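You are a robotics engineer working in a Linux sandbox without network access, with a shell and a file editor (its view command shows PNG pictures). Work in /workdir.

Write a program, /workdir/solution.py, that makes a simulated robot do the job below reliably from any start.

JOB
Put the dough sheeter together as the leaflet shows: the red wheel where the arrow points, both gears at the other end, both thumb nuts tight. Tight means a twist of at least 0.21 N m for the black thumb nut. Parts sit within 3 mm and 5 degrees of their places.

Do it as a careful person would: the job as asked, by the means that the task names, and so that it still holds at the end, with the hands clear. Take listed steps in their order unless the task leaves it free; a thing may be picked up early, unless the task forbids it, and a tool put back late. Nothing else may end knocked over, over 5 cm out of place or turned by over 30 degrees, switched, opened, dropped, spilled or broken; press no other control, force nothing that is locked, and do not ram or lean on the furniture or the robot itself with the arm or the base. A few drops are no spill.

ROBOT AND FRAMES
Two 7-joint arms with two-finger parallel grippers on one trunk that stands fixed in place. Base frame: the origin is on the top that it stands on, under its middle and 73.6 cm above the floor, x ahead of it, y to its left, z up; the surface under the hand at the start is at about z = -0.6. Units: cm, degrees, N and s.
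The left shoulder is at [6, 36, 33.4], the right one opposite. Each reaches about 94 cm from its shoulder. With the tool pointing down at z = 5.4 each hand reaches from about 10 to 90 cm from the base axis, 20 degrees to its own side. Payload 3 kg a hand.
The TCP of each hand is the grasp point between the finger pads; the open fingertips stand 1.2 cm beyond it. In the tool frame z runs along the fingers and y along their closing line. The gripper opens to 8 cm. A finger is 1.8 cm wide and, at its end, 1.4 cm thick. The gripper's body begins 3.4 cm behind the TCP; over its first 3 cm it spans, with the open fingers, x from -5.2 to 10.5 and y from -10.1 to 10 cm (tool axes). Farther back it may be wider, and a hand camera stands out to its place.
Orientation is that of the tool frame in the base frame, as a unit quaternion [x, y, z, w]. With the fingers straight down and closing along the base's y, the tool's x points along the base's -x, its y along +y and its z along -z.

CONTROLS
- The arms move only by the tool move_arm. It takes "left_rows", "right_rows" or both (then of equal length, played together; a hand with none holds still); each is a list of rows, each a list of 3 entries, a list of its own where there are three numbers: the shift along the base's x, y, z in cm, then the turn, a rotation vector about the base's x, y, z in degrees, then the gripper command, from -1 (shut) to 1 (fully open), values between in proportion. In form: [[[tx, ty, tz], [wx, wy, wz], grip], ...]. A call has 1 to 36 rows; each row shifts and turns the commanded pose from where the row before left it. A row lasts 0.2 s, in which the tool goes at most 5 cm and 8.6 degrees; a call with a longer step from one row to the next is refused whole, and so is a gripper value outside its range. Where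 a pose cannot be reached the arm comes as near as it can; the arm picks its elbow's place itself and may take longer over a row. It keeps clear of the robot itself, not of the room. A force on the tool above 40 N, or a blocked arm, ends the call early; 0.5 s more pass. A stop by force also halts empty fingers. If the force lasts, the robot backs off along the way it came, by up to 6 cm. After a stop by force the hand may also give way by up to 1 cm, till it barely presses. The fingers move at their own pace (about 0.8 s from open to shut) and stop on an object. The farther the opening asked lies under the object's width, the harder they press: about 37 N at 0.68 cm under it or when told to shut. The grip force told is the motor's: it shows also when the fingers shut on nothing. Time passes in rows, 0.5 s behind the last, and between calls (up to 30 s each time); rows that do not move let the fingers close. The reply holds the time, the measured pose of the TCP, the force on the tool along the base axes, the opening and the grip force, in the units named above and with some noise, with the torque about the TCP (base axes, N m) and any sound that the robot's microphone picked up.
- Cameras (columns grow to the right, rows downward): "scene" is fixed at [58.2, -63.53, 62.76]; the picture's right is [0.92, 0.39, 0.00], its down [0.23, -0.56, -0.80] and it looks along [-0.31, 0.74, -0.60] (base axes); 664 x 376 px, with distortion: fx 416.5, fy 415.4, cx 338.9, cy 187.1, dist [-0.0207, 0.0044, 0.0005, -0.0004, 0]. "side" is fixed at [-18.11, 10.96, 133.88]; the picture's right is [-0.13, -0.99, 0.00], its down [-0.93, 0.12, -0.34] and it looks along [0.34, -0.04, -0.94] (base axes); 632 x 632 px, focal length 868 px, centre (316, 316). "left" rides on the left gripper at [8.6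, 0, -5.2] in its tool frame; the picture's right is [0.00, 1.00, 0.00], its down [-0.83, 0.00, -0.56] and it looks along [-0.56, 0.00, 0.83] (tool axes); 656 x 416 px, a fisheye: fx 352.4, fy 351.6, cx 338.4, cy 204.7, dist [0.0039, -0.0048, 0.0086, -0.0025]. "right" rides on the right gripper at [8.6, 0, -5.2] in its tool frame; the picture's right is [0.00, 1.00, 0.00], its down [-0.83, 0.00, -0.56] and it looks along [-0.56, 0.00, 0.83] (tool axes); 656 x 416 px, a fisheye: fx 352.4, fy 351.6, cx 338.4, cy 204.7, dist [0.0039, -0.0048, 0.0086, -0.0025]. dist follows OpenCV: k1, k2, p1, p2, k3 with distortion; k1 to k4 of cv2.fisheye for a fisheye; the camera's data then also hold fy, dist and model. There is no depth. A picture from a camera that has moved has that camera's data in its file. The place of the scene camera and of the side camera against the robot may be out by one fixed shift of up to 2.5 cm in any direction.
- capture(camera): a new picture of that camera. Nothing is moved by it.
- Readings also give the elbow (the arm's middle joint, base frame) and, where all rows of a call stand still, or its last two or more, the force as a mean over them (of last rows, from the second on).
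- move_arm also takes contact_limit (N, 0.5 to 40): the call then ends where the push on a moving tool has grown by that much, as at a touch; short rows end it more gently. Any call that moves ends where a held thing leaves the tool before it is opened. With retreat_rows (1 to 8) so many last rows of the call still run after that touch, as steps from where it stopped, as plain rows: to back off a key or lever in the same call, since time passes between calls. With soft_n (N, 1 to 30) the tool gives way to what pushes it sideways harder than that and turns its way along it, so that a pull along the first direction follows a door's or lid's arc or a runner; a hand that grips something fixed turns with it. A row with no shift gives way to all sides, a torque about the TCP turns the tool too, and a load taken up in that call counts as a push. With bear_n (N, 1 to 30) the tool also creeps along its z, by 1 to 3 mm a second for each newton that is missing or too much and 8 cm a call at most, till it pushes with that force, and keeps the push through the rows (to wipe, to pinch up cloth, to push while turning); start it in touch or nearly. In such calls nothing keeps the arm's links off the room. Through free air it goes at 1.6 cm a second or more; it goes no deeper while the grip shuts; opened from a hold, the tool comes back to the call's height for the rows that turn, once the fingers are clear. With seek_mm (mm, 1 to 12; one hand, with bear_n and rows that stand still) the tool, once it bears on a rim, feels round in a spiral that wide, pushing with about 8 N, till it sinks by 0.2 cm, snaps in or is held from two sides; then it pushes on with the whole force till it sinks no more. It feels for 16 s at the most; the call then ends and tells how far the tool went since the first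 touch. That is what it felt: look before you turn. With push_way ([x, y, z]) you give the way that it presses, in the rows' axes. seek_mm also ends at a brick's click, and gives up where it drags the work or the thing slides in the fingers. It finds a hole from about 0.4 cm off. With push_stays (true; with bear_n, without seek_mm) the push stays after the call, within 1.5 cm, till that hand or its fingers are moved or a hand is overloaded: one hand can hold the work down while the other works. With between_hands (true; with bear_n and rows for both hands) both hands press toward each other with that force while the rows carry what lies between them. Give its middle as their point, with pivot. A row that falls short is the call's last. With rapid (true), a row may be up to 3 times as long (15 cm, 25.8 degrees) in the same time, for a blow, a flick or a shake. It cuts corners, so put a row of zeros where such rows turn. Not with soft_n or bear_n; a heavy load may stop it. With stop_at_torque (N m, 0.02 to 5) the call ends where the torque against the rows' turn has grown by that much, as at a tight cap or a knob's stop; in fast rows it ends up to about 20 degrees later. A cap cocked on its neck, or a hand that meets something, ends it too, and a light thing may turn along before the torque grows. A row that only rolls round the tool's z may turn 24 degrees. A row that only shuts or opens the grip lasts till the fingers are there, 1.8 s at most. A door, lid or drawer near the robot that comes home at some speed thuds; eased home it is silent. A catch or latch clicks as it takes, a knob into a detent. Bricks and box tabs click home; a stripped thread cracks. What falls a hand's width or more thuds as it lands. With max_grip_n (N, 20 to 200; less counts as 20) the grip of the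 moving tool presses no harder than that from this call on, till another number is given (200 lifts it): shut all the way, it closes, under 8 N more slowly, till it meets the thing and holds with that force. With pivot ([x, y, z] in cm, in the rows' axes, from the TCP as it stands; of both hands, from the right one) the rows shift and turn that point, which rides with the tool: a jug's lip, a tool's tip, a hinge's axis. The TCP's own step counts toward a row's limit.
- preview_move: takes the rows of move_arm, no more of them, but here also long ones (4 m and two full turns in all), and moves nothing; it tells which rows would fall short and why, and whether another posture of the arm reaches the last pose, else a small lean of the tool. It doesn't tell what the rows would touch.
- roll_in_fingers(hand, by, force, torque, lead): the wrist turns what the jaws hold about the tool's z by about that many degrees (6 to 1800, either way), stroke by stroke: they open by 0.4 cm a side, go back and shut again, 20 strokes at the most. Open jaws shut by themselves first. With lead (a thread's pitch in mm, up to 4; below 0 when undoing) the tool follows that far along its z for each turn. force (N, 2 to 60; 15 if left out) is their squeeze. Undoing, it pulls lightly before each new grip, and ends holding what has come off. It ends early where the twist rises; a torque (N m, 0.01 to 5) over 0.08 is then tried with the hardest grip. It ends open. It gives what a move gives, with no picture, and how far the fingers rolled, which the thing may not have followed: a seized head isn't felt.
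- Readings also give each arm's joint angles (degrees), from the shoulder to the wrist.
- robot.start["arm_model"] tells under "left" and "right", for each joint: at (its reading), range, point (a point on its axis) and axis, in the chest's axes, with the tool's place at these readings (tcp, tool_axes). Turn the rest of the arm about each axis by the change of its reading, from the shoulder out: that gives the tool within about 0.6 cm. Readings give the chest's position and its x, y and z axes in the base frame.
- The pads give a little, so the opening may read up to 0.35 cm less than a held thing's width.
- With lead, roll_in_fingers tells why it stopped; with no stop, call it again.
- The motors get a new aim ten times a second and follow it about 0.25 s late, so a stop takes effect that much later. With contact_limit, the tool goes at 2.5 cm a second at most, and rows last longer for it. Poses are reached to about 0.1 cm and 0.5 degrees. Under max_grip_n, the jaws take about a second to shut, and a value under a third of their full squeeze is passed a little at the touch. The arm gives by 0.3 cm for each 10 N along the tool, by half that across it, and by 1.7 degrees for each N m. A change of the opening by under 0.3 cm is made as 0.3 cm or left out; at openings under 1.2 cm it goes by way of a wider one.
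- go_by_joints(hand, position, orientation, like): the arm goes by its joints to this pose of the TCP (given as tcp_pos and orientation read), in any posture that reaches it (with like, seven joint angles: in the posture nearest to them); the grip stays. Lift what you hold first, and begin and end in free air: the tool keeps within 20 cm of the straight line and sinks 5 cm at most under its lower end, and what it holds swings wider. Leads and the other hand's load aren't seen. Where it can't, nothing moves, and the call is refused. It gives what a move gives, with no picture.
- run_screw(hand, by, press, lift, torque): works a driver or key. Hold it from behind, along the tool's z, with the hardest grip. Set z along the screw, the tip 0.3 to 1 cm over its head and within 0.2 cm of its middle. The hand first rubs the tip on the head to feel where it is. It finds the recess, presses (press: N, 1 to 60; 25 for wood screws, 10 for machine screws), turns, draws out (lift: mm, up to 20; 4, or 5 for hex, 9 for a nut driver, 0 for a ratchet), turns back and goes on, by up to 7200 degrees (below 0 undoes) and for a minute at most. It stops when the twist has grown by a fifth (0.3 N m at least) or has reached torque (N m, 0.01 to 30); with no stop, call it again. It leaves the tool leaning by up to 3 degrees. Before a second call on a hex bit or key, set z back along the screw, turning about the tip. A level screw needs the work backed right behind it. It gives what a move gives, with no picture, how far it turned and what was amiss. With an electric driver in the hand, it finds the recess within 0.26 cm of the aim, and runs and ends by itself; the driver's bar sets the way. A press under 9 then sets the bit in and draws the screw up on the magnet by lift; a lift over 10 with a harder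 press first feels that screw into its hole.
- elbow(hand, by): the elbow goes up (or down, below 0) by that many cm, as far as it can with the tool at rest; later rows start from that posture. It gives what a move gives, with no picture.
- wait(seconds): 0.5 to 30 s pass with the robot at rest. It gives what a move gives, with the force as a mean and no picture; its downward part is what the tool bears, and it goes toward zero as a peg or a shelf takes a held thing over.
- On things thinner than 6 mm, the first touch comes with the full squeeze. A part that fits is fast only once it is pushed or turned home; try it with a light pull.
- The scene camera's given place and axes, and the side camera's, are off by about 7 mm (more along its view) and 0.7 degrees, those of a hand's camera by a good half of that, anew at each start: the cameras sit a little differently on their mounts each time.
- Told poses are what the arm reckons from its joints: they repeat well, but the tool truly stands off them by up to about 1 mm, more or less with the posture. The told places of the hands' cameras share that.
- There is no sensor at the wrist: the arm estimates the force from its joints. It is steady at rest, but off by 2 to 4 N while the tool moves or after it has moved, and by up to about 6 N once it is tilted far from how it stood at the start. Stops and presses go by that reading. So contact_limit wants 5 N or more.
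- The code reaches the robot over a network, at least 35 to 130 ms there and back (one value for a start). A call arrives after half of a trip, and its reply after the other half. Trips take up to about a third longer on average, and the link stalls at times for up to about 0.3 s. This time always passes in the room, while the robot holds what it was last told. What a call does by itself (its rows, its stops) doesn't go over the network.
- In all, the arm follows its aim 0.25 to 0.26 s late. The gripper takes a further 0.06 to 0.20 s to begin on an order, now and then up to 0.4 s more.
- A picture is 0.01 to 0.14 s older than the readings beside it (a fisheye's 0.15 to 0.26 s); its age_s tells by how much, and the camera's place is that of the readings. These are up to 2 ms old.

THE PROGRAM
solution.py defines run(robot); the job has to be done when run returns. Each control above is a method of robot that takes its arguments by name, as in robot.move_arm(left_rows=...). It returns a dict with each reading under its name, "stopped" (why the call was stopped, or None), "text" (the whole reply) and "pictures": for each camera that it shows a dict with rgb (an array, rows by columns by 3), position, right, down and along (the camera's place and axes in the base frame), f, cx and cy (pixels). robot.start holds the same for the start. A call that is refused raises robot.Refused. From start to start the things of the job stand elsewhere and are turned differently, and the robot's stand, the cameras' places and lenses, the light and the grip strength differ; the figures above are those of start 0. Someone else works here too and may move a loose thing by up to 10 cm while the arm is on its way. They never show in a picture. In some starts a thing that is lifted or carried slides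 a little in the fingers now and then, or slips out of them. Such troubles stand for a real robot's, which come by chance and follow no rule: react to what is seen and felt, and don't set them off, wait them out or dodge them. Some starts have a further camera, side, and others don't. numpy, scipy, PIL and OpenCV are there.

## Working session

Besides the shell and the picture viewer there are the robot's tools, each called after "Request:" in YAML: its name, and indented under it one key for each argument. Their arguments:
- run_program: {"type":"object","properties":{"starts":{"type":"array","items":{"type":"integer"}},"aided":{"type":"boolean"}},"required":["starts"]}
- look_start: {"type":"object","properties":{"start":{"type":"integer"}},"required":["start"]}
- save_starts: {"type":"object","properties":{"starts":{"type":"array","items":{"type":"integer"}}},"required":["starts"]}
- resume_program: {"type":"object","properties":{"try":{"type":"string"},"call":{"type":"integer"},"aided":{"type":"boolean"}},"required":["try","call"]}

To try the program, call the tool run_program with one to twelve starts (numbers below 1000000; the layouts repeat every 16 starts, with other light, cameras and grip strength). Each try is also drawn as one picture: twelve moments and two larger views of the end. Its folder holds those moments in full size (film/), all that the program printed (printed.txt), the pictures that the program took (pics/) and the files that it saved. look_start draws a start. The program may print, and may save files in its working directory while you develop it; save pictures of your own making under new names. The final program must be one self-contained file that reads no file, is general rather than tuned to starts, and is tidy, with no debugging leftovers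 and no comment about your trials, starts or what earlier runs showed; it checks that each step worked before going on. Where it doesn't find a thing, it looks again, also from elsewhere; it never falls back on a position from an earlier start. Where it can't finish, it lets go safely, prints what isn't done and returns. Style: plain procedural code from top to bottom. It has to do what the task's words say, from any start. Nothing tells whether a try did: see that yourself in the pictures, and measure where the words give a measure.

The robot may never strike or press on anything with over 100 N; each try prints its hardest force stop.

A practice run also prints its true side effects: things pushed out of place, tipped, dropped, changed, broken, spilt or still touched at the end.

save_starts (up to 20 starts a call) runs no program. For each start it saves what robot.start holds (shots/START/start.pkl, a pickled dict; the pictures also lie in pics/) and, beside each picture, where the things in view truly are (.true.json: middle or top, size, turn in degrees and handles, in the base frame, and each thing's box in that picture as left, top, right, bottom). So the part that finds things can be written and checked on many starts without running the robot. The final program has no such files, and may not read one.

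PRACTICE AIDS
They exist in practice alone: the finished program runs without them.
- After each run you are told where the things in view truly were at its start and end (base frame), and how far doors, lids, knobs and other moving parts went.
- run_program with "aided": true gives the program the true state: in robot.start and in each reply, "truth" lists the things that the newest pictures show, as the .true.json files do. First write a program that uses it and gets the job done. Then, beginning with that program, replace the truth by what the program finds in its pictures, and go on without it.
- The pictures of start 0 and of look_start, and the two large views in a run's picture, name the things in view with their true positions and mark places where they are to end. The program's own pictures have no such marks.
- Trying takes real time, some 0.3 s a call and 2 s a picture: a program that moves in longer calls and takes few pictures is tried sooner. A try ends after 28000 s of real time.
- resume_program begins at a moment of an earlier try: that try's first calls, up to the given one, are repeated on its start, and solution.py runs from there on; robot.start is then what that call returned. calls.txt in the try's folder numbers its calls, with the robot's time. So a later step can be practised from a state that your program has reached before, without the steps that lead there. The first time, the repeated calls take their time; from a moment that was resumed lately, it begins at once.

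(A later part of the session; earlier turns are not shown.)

```bash
cd /workdir && ls -la && wc -l src/* && cat src/a_head.py src/b_models.py
```

```text
total 92
drwxr-xr-x  8 agent agent 4096 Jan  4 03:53 .
drwxr-xr-x 22 root  root  4096 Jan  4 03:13 ..
-rw-r--r--  1 agent agent  487 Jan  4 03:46 cal0.pkl
-rw-r--r--  1 agent agent 3072 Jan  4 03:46 dev.py
-rw-r--r--  1 agent agent 1627 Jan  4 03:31 lib0.py
-rw-r--r--  1 agent agent  660 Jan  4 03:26 mont.py
drwxr-xr-x  2 agent agent 4096 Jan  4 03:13 pics
-rw-r--r--  1 agent agent  704 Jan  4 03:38 pk.py
drwxr-xr-x  5 agent agent 4096 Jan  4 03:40 runs
drwxr-xr-x 22 agent agent 4096 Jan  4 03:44 shots
-rw-r--r--  1 agent agent 3220 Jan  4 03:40 solution.py
drwxr-xr-x  2 agent agent 4096 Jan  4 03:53 src
drwxr-xr-x  3 agent agent 4096 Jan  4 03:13 start0
-rw-r--r--  1 agent agent  755 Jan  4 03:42 t1.py
-rw-r--r--  1 agent agent 1197 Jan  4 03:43 t2.py
-rw-r--r--  1 agent agent 1910 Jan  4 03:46 t3.py
-rw-r--r--  1 agent agent 2825 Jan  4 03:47 t4.py
-rw-r--r--  1 agent agent 1266 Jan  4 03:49 t5.py
-rw-r--r--  1 agent agent 1338 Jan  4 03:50 t6.py
-rw-r--r--  1 agent agent 1149 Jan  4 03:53 t7.py
-rw-r--r--  1 agent agent  593 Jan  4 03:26 tr.py
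drwxr-xr-x  2 agent agent 4096 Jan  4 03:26 v
   71 src/a_head.py
   99 src/b_models.py
  216 src/c_edges.py
   94 src/d_arm.py
  480 total
"""Assembles the dough sheeter with two arms and their hand cameras.

Lengths are cm, angles degrees unless named otherwise. A pose is a 4 x 4 matrix.
"""
import cv2
import numpy as np
from scipy.spatial.transform import Rotation

HANDS = ('left', 'right')
OTHER = {'left': 'right', 'right': 'left'}
X, Y, Z = np.eye(3)


# ---------------------------------------------------------------- poses

def turn(axis, degrees):
    """Rotation matrix about an axis."""
    axis = np.asarray(axis, float)
    return cv2.Rodrigues(axis / np.linalg.norm(axis) * np.radians(degrees))[0]


def pose(place=(0, 0, 0), axes=None):
    matrix = np.eye(4)
    matrix[:3, 3] = place
    if axes is not None:
        matrix[:3, :3] = axes
    return matrix


def nudge(six):
    """Pose from a shift and a rotation vector in degrees."""
    return pose(six[:3], cv2.Rodrigues(np.radians(six[3:6]))[0])


def inverse(matrix):
    return pose(-matrix[:3, :3].T @ matrix[:3, 3], matrix[:3, :3].T)


def apply(matrix, points):
    return np.asarray(points, float) @ matrix[:3, :3].T + matrix[:3, 3]


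def shifted(matrix, by):
    return pose(matrix[:3, 3] + by, matrix[:3, :3])


def rotation_vector(axes):
    return np.degrees(Rotation.from_matrix(axes).as_rotvec())


def angle_between(first, second):
    cosine = (np.trace(first[:3, :3].T @ second[:3, :3]) - 1) / 2
    return np.degrees(np.arccos(np.clip(cosine, -1, 1)))


def distance(first, second):
    return np.linalg.norm(first[:3, 3] - second[:3, 3])


def unit(vector):
    return vector / np.maximum(np.linalg.norm(vector, axis=-1, keepdims=True), 1e-9)


def heading(vector):
    return np.degrees(np.arctan2(vector[1], vector[0]))


def wrapped(degrees):
    return (degrees + 180) % 360 - 180


# ---------------------------------------------------------------- shapes
# A solid is a row: kind, middle, half sizes, taper. The sheeter's parts are given at a nominal
# size; the one scale that they share is measured on the frame.

BOX, ROD_X, ROD_Z, HOLE = range(4)
SIGNS = (-1, 1)


def box(middle, half, taper=0.0):
    return [BOX, *middle, *half, taper]


def rod_x(start, end, radius, z=0.0):
    return [ROD_X, (start + end) / 2, 0, z, (end - start) / 2, radius, radius, 0]


def rod_z(x, y, foot, top, radius, kind=ROD_Z):
    return [kind, x, y, (foot + top) / 2, radius, radius, (top - foot) / 2, 0]


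def pillar(x, y, foot, top, half_x, half_y, taper=0.0):
    return box((x, y, (foot + top) / 2), (half_x, half_y, (top - foot) / 2), taper)


def model(solids, spacing):
    return {'solids': np.array(solids, float), 'spacing': spacing}


# The frame's x runs along the rollers towards the wheel, z = 0 is the table.
UPRIGHT_X, STUD_Y, PIN_X, PIN_Y = 7.27, 2.07, 3.53, 6.05
BASE_TOP, SLOT_FLOOR, PIN_POST_TOP, PIN_TOP, UPRIGHT_TOP, STUD_TOP = 0.78, 4.42, 6.7, 7.42, 13.02, 15.1
BRIDGE_THICKNESS = 0.78
CORNERS = [(a, b) for a in SIGNS for b in SIGNS]
ROLLER = [rod_x(-6.0, 6.0, 2.02), rod_x(-6.24, 6.24, 1.35), rod_x(-9.55, -8.68, 2.15)]
MODELS = {
    'frame': model(
        [pillar(0, 0, 0, BASE_TOP, 10.0, 8.5)]
        + [pillar(a * UPRIGHT_X, 0, BASE_TOP, SLOT_FLOOR, 0.79, 1.06) for a in SIGNS]
        + [rod_z(a * UPRIGHT_X, a * STUD_Y, UPRIGHT_TOP, STUD_TOP, 0.39) for a in SIGNS]
        + [pillar(a * UPRIGHT_X, b * 2.085, BASE_TOP, 12.7, 0.79, 1.025) for a, b in CORNERS]
        + [pillar(a * UPRIGHT_X, b * 2.085, 12.7, UPRIGHT_TOP, 0.79, 1.025, 0.18) for a, b in CORNERS]
        + [pillar(a * PIN_X, b * PIN_Y, BASE_TOP, PIN_POST_TOP, 0.84, 1.15) for a, b in CORNERS]
        + [rod_z(a * PIN_X, b * PIN_Y, PIN_POST_TOP, PIN_TOP, 0.3) for a, b in CORNERS]
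        + [rod_z(a * 8.55, b * 7.07, BASE_TOP, 0.92, 0.51) for a, b in CORNERS], 0.5),
    'wheel roller': model(ROLLER + [rod_x(-8.68, 8.67, 1.0), rod_x(8.67, 9.9, 3.42)], 0.3),
    'plain roller': model(ROLLER + [rod_x(-8.68, 8.06, 1.0)], 0.3),
    'block': model([box((0, 0, 0), (0.89, 0.98, 1.07))]
                   + [box((a * 1.005, 0, 0), (0.115, 1.39, 0.64)) for a in SIGNS], 0.15),
    'bridge': model([pillar(0, 0, 0, BRIDGE_THICKNESS, 8.52, 2.94), pillar(0, 0, BRIDGE_THICKNESS, 2.68, 3.36, 0.69)]
                    + [rod_z(a * UPRIGHT_X, a * STUD_Y, 0, BRIDGE_THICKNESS, 0.45, HOLE) for a in SIGNS], 0.3),
    'nut': model([rod_z(0, 0, -0.35, 0.72, 1.43), rod_z(0, 0, -0.75, -0.35, 0.9),
                  rod_z(0, 0, -0.75, 0.72, 0.39, HOLE)], 0.15),
    'plate': model([pillar(0, 0, 0, 0.58, 5.16, 2.83)] + [pillar(a * 5.405, 0, 0, 2.33, 0.245, 2.83) for a in SIGNS]
                   + [rod_z(a * PIN_X, 0, 0, 0.58, 0.42, HOLE) for a in SIGNS], 0.25),
}
CRANK = np.array([rod_x(9.9, 12.3, 0.56, -2.64)])

# The hand in the tool's axes, and the robot's fixed parts in the base frame.
CAMERA_AXES = turn(Y, -34.23) @ turn(Z, 90)
NOMINAL_MOUNT = pose((8.55, 0, -5.1), CAMERA_AXES)
HAND_BODY = [
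    (pose(), np.array([pillar(0, 0, -5.2, -3.4, 1.9, 10.05), pillar(0, 0, -7.4, -5.2, 2.55, 10.2),
                       pillar(0, 0, -10.8, -7.4, 3.15, 10.4), pillar(0, 0, -14.6, -10.8, 2.4, 10.2),
                       pillar(-4.1, 0, -8.6, -4.45, 1.1, 1.65), rod_z(0, 0, -19, -10.7, 4.5)])),
    (pose((9.1, 0, -6.45), CAMERA_AXES), np.array([box((0, 0, 0), (1.25, 1.25, 1.3))])),
    (pose((5.7, 0, -8.4), turn(Y, -29)), np.array([box((0, 0, 0), (3.6, 0.5, 0.55))]))]
ROBOT_FIXED = [
    (pose(), np.array([rod_z(0, 0, -1, 6, 5.1), pillar(-2.3, 0, 6, 11.5, 10.1, 2.8)]
                      + [pillar(3, a * 36, -1, 0, 13, 10) for a in SIGNS]
                      + [pillar(-1.5, a * 36, 0, 9, 8.2, 9.4) for a in SIGNS]
                      + [rod_z(6, a * 36, 0, 14, 7.3) for a in SIGNS])),
    (pose((0.3, 0, 11), turn(Y, -11.5)), np.array([rod_z(0, 0, 0, 75, 2.0), pillar(1, 0, 70, 90, 8, 8)]))]


def finger_solids(opening):
    return np.array([pillar(0, a * (opening / 2 + (inner + outer) / 2), back, tip, half, (outer - inner) / 2)
                     for a in SIGNS for back, tip, inner, outer, half in (
                         (-0.2, 1.2, 0, 1.42, 0.9), (-1.4, -0.2, 0, 1.95, 0.95), (-3.4, -1.4, 0.2, 2.6, 1.05))])


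def scaled(solids, scale):
    return solids * np.r_[1, np.full(7, scale)]


def surface_points(solids, spacing):
    """Points all over the solids' faces."""
    found = []
    for solid in solids[solids[:, 0] != HOLE]:
        lines = [np.linspace(-1, 1, int(np.ceil(2 * half / spacing)) + 1) for half in solid[4:7]]
        spots = np.stack(np.meshgrid(*lines, indexing='ij'), -1).reshape(-1, 3)
        spots = spots[np.abs(spots).max(1) == 1]
        if solid[0] != BOX:
            across = [1, 2] if solid[0] == ROD_X else [0, 1]
            spots[:, across] = unit(spots[:, across]) * np.abs(spots[:, across]).max(1, keepdims=True)
        found.append(solid_points(solid[None], np.zeros(len(spots), int), spots))
    points = np.concatenate(found)
    return points[inside_distance(solids, points) > -0.02]
```

```bash
cd /workdir && cat src/c_edges.py src/d_arm.py
```

```text
# ---------------------------------------------------------------- cameras and edge fitting

def project(lens, points):
    """Pixels of points given in the axes of a fisheye camera."""
    radius = np.maximum(np.hypot(points[..., 0], points[..., 1]), 1e-9)
    angle = np.arctan2(radius, points[..., 2])
    square = angle * angle
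    k = lens['dist']
    spread = angle * (1 + square * (k[0] + square * (k[1] + square * (k[2] + square * k[3])))) / radius
    return points[..., :2] * spread[..., None] * lens['f'] + lens['centre']


def pixel_rays(lens, pixels):
    """Unit rays, in the camera's axes, through pixels."""
    flat = (np.asarray(pixels, float) - lens['centre']) / lens['f']
    spread = np.maximum(np.linalg.norm(flat, axis=-1), 1e-9)
    angle, k = spread, lens['dist']
    for _ in range(4):
        square = angle * angle
        angle = spread / (1 + square * (k[0] + square * (k[1] + square * (k[2] + square * k[3]))))
    return np.concatenate([flat * (np.sin(angle) / spread)[..., None], np.cos(angle)[..., None]], -1)


def inside_distance(solids, points):
    """Signed distance from each point to the nearest of the solids."""
    solids = solids[solids[:, 0] != HOLE]
    offset = np.abs(points[:, None, :] - solids[:, 1:4])
    over = offset - solids[:, 4:7]
    for kind, (first, second) in ((ROD_X, (1, 2)), (ROD_Z, (0, 1))):
        rods = solids[:, 0] == kind
        if rods.any():
            radial = np.hypot(offset[:, rods, first], offset[:, rods, second])
            over[:, rods, first] = radial - solids[rods, 4 + first]
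            over[:, rods, second] = -1e3
    outside = np.sqrt((np.maximum(over, 0) ** 2).sum(-1))
    return (outside + np.minimum(over.max(-1), 0)).min(1)


def hidden(solids, eye, points, shrink=0.04):
    """Which points the solids hide from an eye, all in the solids' own axes."""
    solids = solids[solids[:, 0] != HOLE]
    start = eye - solids[:, 1:4]
    way = (points - eye)[:, None, :] + 1e-9
    half = solids[:, 4:7] - shrink
    half[:, :2] -= solids[:, 7:8]
    first, second = (-half - start) / way, (half - start) / way
    enter, leave = np.minimum(first, second).max(-1), np.maximum(first, second).min(-1)
    for kind, across in ((ROD_X, [1, 2]), (ROD_Z, [0, 1])):
        rods = solids[:, 0] == kind
        if rods.any():
            origin, direction = start[rods][:, across], way[:, :, across]
            a = (direction ** 2).sum(-1)
            b = (direction * origin).sum(-1)
            root = b * b - a * ((origin ** 2).sum(-1) - half[rods, across[0]] ** 2)
            reach = np.sqrt(np.maximum(root, 0))
            enter[:, rods] = np.maximum(enter[:, rods], (-b - reach) / a)
            leave[:, rods] = np.where(root > 0, np.minimum(leave[:, rods], (-b + reach) / a), -1)
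    return ((enter < leave) & (enter < 1) & (leave > 0)).any(1)


def solid_points(solids, owner, spots):
    """Points given as shares of their solids' half sizes."""
    half = solids[owner, 4:7].copy()
    half[:, :2] -= solids[owner, 7:8] * (spots[:, 2:3] + 1) / 2
    return solids[owner, 1:4] + half * spots


def crease_spots(solids, spacing):
    """Samples of the sharp edges: owning solid, spot, and a second spot further along the edge."""
    rows = []
    for index, solid in enumerate(solids):
        if solid[0] == BOX:
            for axis in range(3):
                count = max(2, int(round(2 * solid[4 + axis] / spacing)))
                for first in (-1, 1):
                    for second in (-1, 1):
                        for share in (np.arange(count) + 0.5) / count * 2 - 1:
                            spot = np.roll([share, first, second], axis)
                            rows.append([index, *spot, *(spot + 0.01 * np.eye(3)[axis])])
        else:
            axis = 0 if solid[0] == ROD_X else 2
            count = max(12, int(2 * np.pi * solid[5] / spacing))
            for end in (-1, 1):
                for angle in np.arange(count) * 2 * np.pi / count:
                    rows.append([index, *np.roll([end, np.cos(angle), np.sin(angle)], axis),
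                                 *np.roll([end, np.cos(angle + 0.01), np.sin(angle + 0.01)], axis)])
    rows = np.array(rows)
    owner, spots, ahead = rows[:, 0].astype(int), rows[:, 1:4], rows[:, 4:7]
    points = solid_points(solids, owner, spots)
    along = unit(solid_points(solids, owner, ahead) - points)
    side = unit(np.cross(along, np.where(np.abs(along[:, 2:3]) > 0.9, X, Z) + 1e-6))
    side = np.where((solids[owner, :1] == ROD_X), X, side)
    other = np.cross(along, side)
    filled = sum(inside_distance(solids, points + 0.03 * (a * side + b * other)) < 0
                 for a in (-1, 1) for b in (-1, 1))
    sharp = (filled % 2 == 1) | (solids[owner, 0] == HOLE) | (solids[owner, 7] > 0)
    return owner[sharp], spots[sharp], ahead[sharp]


def outline_spots(model, eye):
    """The sharp edges plus the flanks of the round solids as an eye sees them."""
    solids = model['solids']
    if 'creases' not in model:
        model['creases'] = crease_spots(solids, model['spacing'])
    owner, spots, ahead = ([part] for part in model['creases'])
    for index in np.flatnonzero((solids[:, 0] == ROD_X) | (solids[:, 0] == ROD_Z)):
        axis = 0 if solids[index, 0] == ROD_X else 2
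        _, a, b = np.roll(eye - solids[index, 1:4], -axis)
        count = int(round(2 * solids[index, 4 + axis] / model['spacing']))
        if count == 0 or np.hypot(a, b) <= solids[index, 5]:
            continue
        shares = (np.arange(count) + 0.5) / count * 2 - 1
        for sign in (-1, 1):
            angle = np.arctan2(b, a) + sign * np.arccos(solids[index, 5] / np.hypot(a, b))
            flank = np.roll(np.c_[shares, np.tile([np.cos(angle), np.sin(angle)], (count, 1))], axis, 1)
            owner.append(np.full(count, index))
            spots.append(flank)
            ahead.append(flank + 0.01 * np.eye(3)[axis])
    return np.concatenate(owner), np.concatenate(spots), np.concatenate(ahead)


def visible_edges(view, model, seen, scale, screens):
    """Edge samples that show in a view; seen and the screens' poses are in the camera's axes."""
    solids = model['solids']
    eye = inverse(seen)[:3, 3] / scale
    owner, spots, ahead = outline_spots(model, eye)
    points = solid_points(solids, owner, spots)
    in_camera = apply(seen, points * scale)
    pixels = project(view['lens'], in_camera)
    step = project(view['lens'], apply(seen, solid_points(solids, owner, ahead) * scale)) - pixels
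    height, width = view['image'].shape[:2]
    good = (in_camera[:, 2] > 1) & (pixels > 5).all(1) & (pixels < [width - 6, height - 6]).all(1)
    good[good] = ~hidden(solids, eye, points[good] + 0.03 * unit(eye - points[good]))
    good &= (solids[owner, 0] != HOLE) | (spots[:, 2] * (eye[2] - solids[owner, 3]) > 0)
    for screen, screen_seen, screen_scale in screens:
        back = inverse(screen_seen)
        good[good] = ~hidden(screen, back[:3, 3] / screen_scale, apply(back, in_camera[good]) / screen_scale)
    along = unit(step[good])
    return {'points': points[good], 'pixels': pixels[good], 'normal': np.c_[-along[:, 1], along[:, 0]],
            'owner': owner[good], 'spots': spots[good]}


def sample(image, pixels):
    pixels = pixels.astype(np.float32)
    return cv2.remap(image, pixels[..., 0], pixels[..., 1], cv2.INTER_LINEAR, borderMode=cv2.BORDER_REPLICATE)


def edge_candidates(view, edges, reach):
    """For each sample the offsets along its normal of the strongest colour steps, with their strengths."""
    steps = np.arange(-reach - 1.5, reach + 1.6, 0.5)
    normal = edges['normal']
    along = np.c_[normal[:, 1], -normal[:, 0]]
    line = edges['pixels'][:, None] + steps[None, :, None] * normal[:, None]
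    profile = sum(sample(view['image'], line + side * along[:, None]) for side in (-1.3, 0, 1.3)) / 3
    slope = np.linalg.norm(profile[:, 4:] - profile[:, :-4], axis=-1)
    before, here, after = slope[:, :-2], slope[:, 1:-1], slope[:, 2:]
    peaks = np.where((here >= before) & (here > after), here, 0)
    offsets = steps[3:-3] + 0.25 * (before - after) / np.minimum(before - 2 * here + after, -1e-6)
    best = np.argsort(-peaks, 1)[:, :4]
    rows = np.arange(len(peaks))[:, None]
    strength = np.clip((peaks[rows, best] - view['grain']) / (peaks[rows, best] + 2 * view['grain']), 0, 1)
    return np.where(strength > 0, offsets[rows, best], 1e3), strength


def fit_edges(sights, place, start, spread, reaches=(8, 5, 3, 2)):
    """Fits models to the edges in pictures.

    sights: (view, model, screens) each. place(values) gives for each sight the model's pose in the
    camera's axes and its scale. start and spread are the prior of the values.
    Returns the values, the share of edges that were found, and the values' covariance.
    """
    start, spread = np.asarray(start, float), np.asarray(spread, float)
    values, share, normal_matrix = start.copy(), 0.0, np.diag(spread ** -2.0)

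    def offsets_of(found, at):
        placed = place(at)
        return np.concatenate([
            ((project(sights[index][0]['lens'], apply(placed[index][0], edges['points'] * placed[index][1]))
              - edges['pixels']) * edges['normal']).sum(1) for index, edges in found])

    for reach in reaches:
        found = [(index, visible_edges(view, model, seen, scale, screens))
                 for index, ((view, model, screens), (seen, scale)) in enumerate(zip(sights, place(values)))]
        found = [(index, edges) for index, edges in found if len(edges['points'])]
        if not found:
            return values, 0.0, np.linalg.inv(normal_matrix)
        candidates = [edge_candidates(sights[index][0], edges, reach) for index, edges in found]
        offsets, strength = (np.concatenate(part) for part in zip(*candidates))
        slope = np.array([offsets_of(found, values + step) / 1e-3 for step in np.eye(len(values)) * 1e-3]).T
        change = np.zeros(len(values))
        for width in np.geomspace(reach * 0.6, max(0.6, reach * 0.2), 6):
            miss = offsets - (slope @ change)[:, None]
            pull = strength * np.exp(-0.5 * (miss / width) ** 2)
            pull = pull / (pull.sum(1, keepdims=True) + 0.15) * strength / max(width, 1.0) ** 2
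            weight = pull.sum(1)
            normal_matrix = slope.T @ (slope * weight[:, None]) + np.diag(spread ** -2.0)
            change += np.linalg.solve(normal_matrix,
                                      slope.T @ (pull * miss).sum(1) + (start - values - change) / spread ** 2)
        miss = offsets - (slope @ change)[:, None]
        share = float(np.mean((np.sqrt(strength) * np.exp(-0.5 * (miss / 0.8) ** 2)).max(1)))
        values = values + change
    return values, share, np.linalg.inv(normal_matrix)


def make_view(picture, hand, mount, opening):
    """A hand camera's picture made ready for fitting; tool is the hand's pose when it was taken."""
    told = pose(picture['position'], np.c_[picture['right'], picture['down'], picture['along']])
    told[:3, :3] = Rotation.from_matrix(told[:3, :3]).as_matrix()
    image = cv2.GaussianBlur(np.log(picture['rgb'].astype(np.float32) + 30), (0, 0), 0.6)
    steps = np.linalg.norm(image[:, 2:] - image[:, :-2], axis=-1)
    lens = {'f': np.array([picture['f'], picture['fy']]), 'dist': np.asarray(picture['dist']),
            'centre': np.array([picture['cx'], picture['cy']])}
    return {'hand': hand, 'rgb': picture['rgb'], 'image': image, 'lens': lens, 'opening': opening,
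            'tool': told @ inverse(mount), 'grain': max(0.012, 1.3 * float(np.median(steps)))}


# ---------------------------------------------------------------- arm kinematics

def make_arm(start, hand):
    """Joint axes and a cover of spheres (link, middle, radius) from the robot's own description."""
    told = start['arm_model'][hand]
    chest = np.array(start['chest position'], float)
    point, axis = np.array(told['point']) + chest, unit(np.array(told['axis']))
    tool = pose(told['tcp'] + chest, Rotation.from_matrix(np.array(told['tool_axes']).T).as_matrix())
    shoulder, upper, elbow, wrist = point[1], point[2], point[3], point[4]
    fore = axis[4] * np.sign((wrist - elbow) @ axis[4])
    spheres = [(0, shoulder - Z * drop, 6.2) for drop in (7, 13, 19)]
    spheres += [(1, shoulder + (upper - shoulder) * share, 6.2) for share in (0.25, 0.45, 0.65, 0.85)]
    spheres += [(3, wrist - fore * back, 6.0) for back in (38, 32, 26, 20)]
    spheres += [(4, wrist, 5.8)]
    for a in SIGNS:
        spheres += [(0, shoulder + a * 6.5 * axis[1], 6.5), (2, elbow + a * 5.5 * axis[3], 6.2),
                    (4, wrist + a * 7.5 * axis[5], 5.0)]
        spheres += [(4, wrist - fore * back + a * aside * axis[5], 4.0) for back, aside in ((7, 8.5), (14, 6.5))]
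    spheres += [(5, apply(tool, (0, 0, -back)), 5.2) for back in (18, 24)]
    link, middle, radius = (np.array(column) for column in zip(*spheres))
    cross = np.array([np.cross(np.eye(3), way) for way in axis])
    return {'at': np.array(told['at']), 'range': np.array(told['range']), 'point': point, 'axis': axis,
            'cross': cross, 'tool': tool, 'link': link, 'middle': middle, 'radius': radius}


def link_motions(arm, joints):
    """For rows of joint angles, how each link is turned and shifted from the described posture."""
    angle = np.radians(joints - arm['at'])[:, :, None, None]
    single = np.eye(3) + np.sin(angle) * arm['cross'] + (1 - np.cos(angle)) * (arm['cross'] @ arm['cross'])
    offset = arm['point'] - (single @ arm['point'][:, :, None])[..., 0]
    turns, shifts = [single[:, 0]], [offset[:, 0]]
    for joint in range(1, 7):
        shifts.append(shifts[-1] + (turns[-1] @ offset[:, joint, :, None])[..., 0])
        turns.append(turns[-1] @ single[:, joint])
    return np.stack(turns, 1), np.stack(shifts, 1)


def tool_poses(arm, turns, shifts):
    poses = np.tile(np.eye(4), (len(turns), 1, 1))
    poses[:, :3, :3], poses[:, :3, 3] = turns[:, 6], shifts[:, 6]
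    return poses @ arm['tool']


def sphere_middles(arm, turns, shifts):
    return (turns[:, arm['link']] @ arm['middle'][:, :, None])[..., 0] + shifts[:, arm['link']]


def solve_joints(arm, joints, targets, rounds, frozen=None):
    """Damped least squares towards the target poses; gives the joints and whether each got there."""
    joints = np.array(joints, float)
    for index in range(rounds + 1):
        turns, shifts = link_motions(arm, joints)
        poses = tool_poses(arm, turns, shifts)
        swing = Rotation.from_matrix(targets[..., :3, :3] @ poses[:, :3, :3].transpose(0, 2, 1)).as_rotvec()
        error = np.c_[targets[..., :3, 3] - poses[:, :3, 3], 25 * swing]
        size = np.linalg.norm(error, axis=1)
        if index == rounds or size.max() < 0.01:
            return joints, size < 0.08
        axes = (turns @ arm['axis'][:, :, None])[..., 0]
        points = (turns @ arm['point'][:, :, None])[..., 0] + shifts
        slope = np.concatenate([np.cross(axes, poses[:, None, :3, 3] - points), 25 * axes], 2)
        if frozen is not None:
            slope[:, frozen] = 0
        error *= np.minimum(1, 12 / np.maximum(size, 1e-9))[:, None]
        damping = (0.2 + np.minimum(size, 10))[:, None, None] * np.eye(6)
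        step = slope @ np.linalg.solve(slope.transpose(0, 2, 1) @ slope + damping, error[:, :, None])
        joints = np.clip(joints + np.degrees(step[..., 0]), *arm['range'].T)


def postures(arm, target):
    """Postures with differently swung elbows that put the tool at a pose."""
    inward = np.sign(arm['axis'][0][2])
    bearing = inward * heading(target[:3, 3] - arm['point'][0])
    roll = wrapped(bearing - inward * heading(-target[:3, 0]) + 45) - 45
    seeds = [[bearing - swing, -10, swing, 135, 0, 50, np.clip(roll + wrap, -200, 110)]
             for swing in (0, -20, 20, -40, 40, -60, 60, -80, 80, -100, 100)
             for wrap in ([0] if abs(roll + 45) < 110 else [0, -360 * np.sign(roll + 45)])]
    joints, reached = solve_joints(arm, seeds, target, 28, frozen=2)
    return joints[reached]


def limit_room(arm, joints):
    return np.minimum(joints - arm['range'][:, 0], arm['range'][:, 1] - joints).min(-1)


def between(first, second, step=3.0, step_angle=8.0):
    """Poses along the straight way from one pose to another, without the first."""
    swing = rotation_vector(second[:3, :3] @ first[:3, :3].T)
    count = int(max(1, np.ceil(distance(first, second) / step), np.ceil(np.linalg.norm(swing) / step_angle)))
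    return [pose(first[:3, 3] + share * (second[:3, 3] - first[:3, 3]),
                 nudge(np.r_[0, 0, 0, swing * share])[:3, :3] @ first[:3, :3])
            for share in np.arange(1, count + 1) / count]
```

```bash
cd /workdir && cat lib0.py dev.py pk.py tr.py mont.py; cat solution.py | tail -60
```

```text
import numpy as np, cv2, time, pickle
from scipy.spatial.transform import Rotation as Rot
def Rz(d): return Rot.from_euler('z',d,degrees=True).as_matrix()
def Ry(d): return Rot.from_euler('y',d,degrees=True).as_matrix()
def Rx(d): return Rot.from_euler('x',d,degrees=True).as_matrix()
DOWN=np.diag([-1.,1,-1])
CAMP=np.array([8.6,0,-5.2]); CAMA=np.array([-0.5625,0,0.8268])
class S: pass
def init(robot):
    S.robot=robot; S.last=robot.start; S.grip={'left':1.,'right':1.}; S.n=0
def pose(h,r=None):
    r=r or S.last
    return np.array(r[h+'_tcp_pos'],float), Rot.from_quat(r[h+'_orientation']).as_matrix()
def move(h,p,R=None,grip=None,step=4.5,ang=8.,**kw):
    p0,R0=pose(h)
    if R is None: R=R0
    if grip is not None: S.grip[h]=grip
    d=np.array(p,float)-p0; w=np.degrees(Rot.from_matrix(R@R0.T).as_rotvec())
    n=int(max(1,np.ceil(np.linalg.norm(d)/step),np.ceil(np.linalg.norm(w)/ang)))
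    rows=[[list(map(float,d/n)),list(map(float,w/n)),S.grip[h]]]*n
    for i in range(0,n,36):
        t=time.time()
        S.last=S.robot.move_arm(**{h+'_rows':rows[i:i+36]},**kw)
        if S.last['stopped']: print('STOP',S.last['stopped']); break
    p1,R1=pose(h)
    print('move',h,np.round(p,2),'err',np.round(p1-p,2),round(np.degrees(Rot.from_matrix(R@R1.T).magnitude()),2),S.last[h+'_joint angles'],round(time.time()-t,2),list(S.last.get('pictures',{})))
    return S.last
def look(h,target,dist,yaw,pitch=0):
    R=Rz(yaw)@Ry(pitch)@DOWN
    c=np.array(target,float)-R@CAMA*dist
    return c-R@CAMP,R
def snap(h,name):
    r=S.robot.capture(camera=h)
    pickle.dump((r,S.last),open(name+'.pkl','wb'))
    return r
import pickle,glob,os,sys,time
import numpy as np, cv2
np.set_printoptions(precision=3,suppress=True,linewidth=170)
BOX,ROD_X,ROD_Z,HOLE=0,1,2,3
exec(open('src/a_head.py').read()); exec(open('src/c_edges.py').read())
def box(c,h,t=0): return [BOX,*c,*h,t]
def rodx(x0,x1,r,y=0,z=0): return [ROD_X,(x0+x1)/2,y,z,abs(x1-x0)/2,r,r,0]
def rodz(x,y,z0,z1,r,kind=ROD_Z): return [kind,x,y,(z0+z1)/2,r,r,(z1-z0)/2,0]
AX=np.array([[0,1,0],[-0.8268,0,-0.5625],[-0.5625,0,0.8268]]).T; AX=Rotation.from_matrix(AX).as_matrix()
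TOLD={'left':pose([8.505,0.02,-5.113],AX),'right':pose([8.588,-0.105,-5.08],AX)}
def V(f):
    r,last=pickle.load(open(f,'rb')); h=list(r['pictures'])[0]
    v=make_view(r['pictures'][h],h,TOLD[h],last[h+'_gripper_width']); v['name']=os.path.basename(f)[:-4]; return v
def overlay(view,items,sc=3,crop=None,gamma=0.7):
    im=(255*(view['rgb'][:,:,::-1]/255.)**gamma).astype(np.uint8)
    im=cv2.resize(im,None,fx=sc,fy=sc,interpolation=cv2.INTER_CUBIC); allp=[]
    for solids,seen,s in items:
        e=visible_edges(view,{'solids':solids,'spacing':0.15},seen,s,[])
        for p in e['pixels']: cv2.circle(im,tuple(np.round((p+0.5)*sc-0.5).astype(int)),1,(255,0,255),-1)
        allp.append(e['pixels'])
    if crop:
        p=np.concatenate(allp); c=((p.min(0)+p.max(0))/2*sc) if len(p) else np.array(im.shape[1::-1])/2
        im=cv2.getRectSubPix(im,crop,tuple(map(float,np.round(c))))
    cv2.putText(im,view.get('name',''),(3,14),0,0.5,(0,255,255),1)
    return im
def grid(ims,cols,out):
    ims=list(ims)
    while len(ims)%cols: ims.append(ims[0]*0)
    cv2.imwrite(out,np.vstack([np.hstack(ims[k:k+cols]) for k in range(0,len(ims),cols)]))
def fit_dims(views,build,x0,spread,seen_of,reaches=(10,7,5,3,3,2,2),spacing=0.3,screens=lambda v,x:[]):
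    """build(x)->solids, seen_of(view,x)->pose in camera"""
    from scipy.optimize import least_squares
    x0=np.array(x0,float); x=x0.copy(); spread=np.array(spread,float)
    for reach in reaches:
        m={'solids':build(x),'spacing':spacing}
        E=[(v,visible_edges(v,m,seen_of(v,x),1,screens(v,x))) for v in views]; E=[(v,e) for v,e in E if len(e['points'])]
        off,st=(np.concatenate(p) for p in zip(*[edge_candidates(v,e,reach) for v,e in E]))
        def res(x):
            s=build(x)
            return np.concatenate([((project(v['lens'],apply(seen_of(v,x),solid_points(s,e['owner'],e['spots'])))-e['pixels'])*e['normal']).sum(1) for v,e in E])
        J=np.array([res(x+d)/1e-4 for d in np.eye(len(x))*1e-4]).T
        ch=np.zeros(len(x))
        for w in np.geomspace(reach*0.6,max(0.6,reach*0.2),8):
            miss=off-(J@ch)[:,None]; pull=st*np.exp(-0.5*(miss/w)**2); pull=pull/(pull.sum(1,keepdims=True)+0.15)*st/max(w,1)**2
            N=J.T@(J*pull.sum(1)[:,None])+np.diag(spread**-2.)
            ch+=np.linalg.solve(N,J.T@(pull*miss).sum(1)+(x0-x-ch)/spread**2)
        x=x+ch
        miss=off-(J@ch)[:,None]; share=np.mean((np.sqrt(st)*np.exp(-0.5*(miss/0.8)**2)).max(1))
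    print('share',round(share,3),'n',len(off))
    return x,np.sqrt(np.diag(np.linalg.inv(N)))
import pickle,cv2,numpy as np,sys
def load(f):
    r,last=pickle.load(open(f,'rb'))
    h=list(r['pictures'])[0]
    return r['pictures'][h],last,h
def sheet(run,names,out,cols,crop=None,sc=1,rot=False,gamma=1):
    ims=[]
    for n in names:
        p,_,_=load(f'{run}/{n}.pkl'); i=p['rgb'][:,:,::-1]
        if crop: i=i[crop[1]:crop[3],crop[0]:crop[2]]
        if rot: i=i[::-1,::-1]
        i=(255*(i/255.)**gamma).astype(np.uint8)
        i=cv2.resize(i,None,fx=sc,fy=sc,interpolation=cv2.INTER_CUBIC); cv2.putText(i,n,(3,14),0,0.5,(0,255,255),1); ims.append(i)
    while len(ims)%cols: ims.append(ims[0]*0)
    cv2.imwrite(out,np.vstack([np.hstack(ims[k:k+cols]) for k in range(0,len(ims),cols)]))
import json,glob,pickle
def truth(s):
    best={}
    allt=[]
    for f in glob.glob(f'shots/{s}/pics/*.true.json'):
        for t in json.load(open(f))['things']:
            k=(t['name'],tuple(t['centre']))
            best[k]=t
    return [best[k] for k in sorted(best)]
if __name__=='__main__':
  for s in range(16):
    st=pickle.load(open(f'shots/{s}/start.pkl','rb'))
    print('==',s,st['left_tcp_pos'],st['right_tcp_pos'],list(st['pictures']))
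    for t in truth(s):
        print('  ',t['name'][:12].ljust(12),*t['centre'],'|',*t['size'],'|',t['yaw'],t['tilt'],'|',*t['foot_top_z'])
import sys,cv2,numpy as np
def mont(files,out,cols,scale=1):
    ims=[cv2.imread(f) for f in files]
    h=max(i.shape[0] for i in ims);w=max(i.shape[1] for i in ims)
    rows=(len(ims)+cols-1)//cols
    M=np.zeros((rows*h,cols*w,3),np.uint8)
    for k,i in enumerate(ims):
        i=i.copy(); cv2.putText(i,files[k][-34:],(3,14),0,0.45,(0,255,255),1)
        M[k//cols*h:k//cols*h+i.shape[0],k%cols*w:k%cols*w+i.shape[1]]=i
    if scale!=1: M=cv2.resize(M,None,fx=scale,fy=scale,interpolation=cv2.INTER_AREA if scale<1 else cv2.INTER_CUBIC)
    cv2.imwrite(out,M)
if __name__=='__main__':
    mont(sys.argv[4:],sys.argv[1],int(sys.argv[2]),float(sys.argv[3]))
def init(robot):
    S.robot=robot; S.last=robot.start; S.grip={'left':1.,'right':1.}; S.n=0
def pose(h,r=None):
    r=r or S.last
    return np.array(r[h+'_tcp_pos'],float), Rot.from_quat(r[h+'_orientation']).as_matrix()
def move(h,p,R=None,grip=None,step=4.5,ang=8.,**kw):
    p0,R0=pose(h)
    if R is None: R=R0
    if grip is not None: S.grip[h]=grip
    d=np.array(p,float)-p0; w=np.degrees(Rot.from_matrix(R@R0.T).as_rotvec())
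    n=int(max(1,np.ceil(np.linalg.norm(d)/step),np.ceil(np.linalg.norm(w)/ang)))
    rows=[[list(map(float,d/n)),list(map(float,w/n)),S.grip[h]]]*n
    for i in range(0,n,36):
        t=time.time()
        S.last=S.robot.move_arm(**{h+'_rows':rows[i:i+36]},**kw)
        if S.last['stopped']: print('STOP',S.last['stopped']); break
    p1,R1=pose(h)
    print('move',h,np.round(p,2),'err',np.round(p1-p,2),round(np.degrees(Rot.from_matrix(R@R1.T).magnitude()),2),S.last[h+'_joint angles'],round(time.time()-t,2),list(S.last.get('pictures',{})))
    return S.last
def look(h,target,dist,yaw,pitch=0):
    R=Rz(yaw)@Ry(pitch)@DOWN
    c=np.array(target,float)-R@CAMA*dist
    return c-R@CAMP,R
def snap(h,name):
    r=S.robot.capture(camera=h)
    pickle.dump((r,S.last),open(name+'.pkl','wb'))
    return r
def run(robot):
    init(robot)
    move('left',[35,40,38],DOWN)
    move('right',[38,-10,34],DOWN)
    r=robot.preview_move(right_rows=[[[0,0,-20],[0,0,0],1],[[-25,-15,0],[0,0,0],1],[[0,0,0],[0,0,170],1]])
    print(r)
    p,R=look('left',[38,-10,41],27,-90,-56)
    move('left',p,R)
    for i,y in enumerate([90,60,30,0,-30,-60,-90]):
        move('right',[38,-10,34],Rz(y)@DOWN)
        snap('left','hand%d'%i)
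    move('right',[38,-10,34],Rz(0)@DOWN,grip=-1)
    move('right',[38,-10,34],Rz(0)@DOWN,grip=-1)
    move('right',[38,-10,34],Rz(0)@DOWN,grip=-1)
    snap('left','hand7'); snap('right','hand8')
    move('right',[38,-10,34],Rz(90)@DOWN,grip=-1)
    snap('left','hand9')
    move('right',[38,-10,38],Rz(0)@Rx(80)@DOWN,grip=0)
    snap('left','hand10'); snap('right','hand11')
    move('right',[38,-15,38],DOWN,grip=1)
    move('right',[40,-40,38],DOWN,grip=1)
    move('left',[35,20,34],Rz(-90)@DOWN)
    for i,(t,d,yaw,pit) in enumerate([([0,0,10],38,-150,-10),([0,0,35],36,-150,-50),([6,-36,8],50,-120,-10),([13,-9,3],28,-120,5),([13,-9,3],26,-90,0),([13,-9,3],24,-160,5),([13,-9,3],24,-200,15),([13,-9,3],26,-50,15)]):
        p,R=look('left',t,d,yaw,pit)
        move('left',p,R); snap('left','pole%d'%i)
    move('left',[35,20,34],Rz(-90)@DOWN)
    t=time.time()
    r=robot.go_by_joints(hand='left',position=[35,30,30],orientation=[0,1,0,0],like=[40,-40,-30,150,-20,70,0])
    print(time.time()-t,r['text'])
    try:
        r=robot.go_by_joints(hand='left',position=[5,0,10],orientation=[0,1,0,0])
        print(r['text'])
    except robot.Refused as e: print('refused',e)
```

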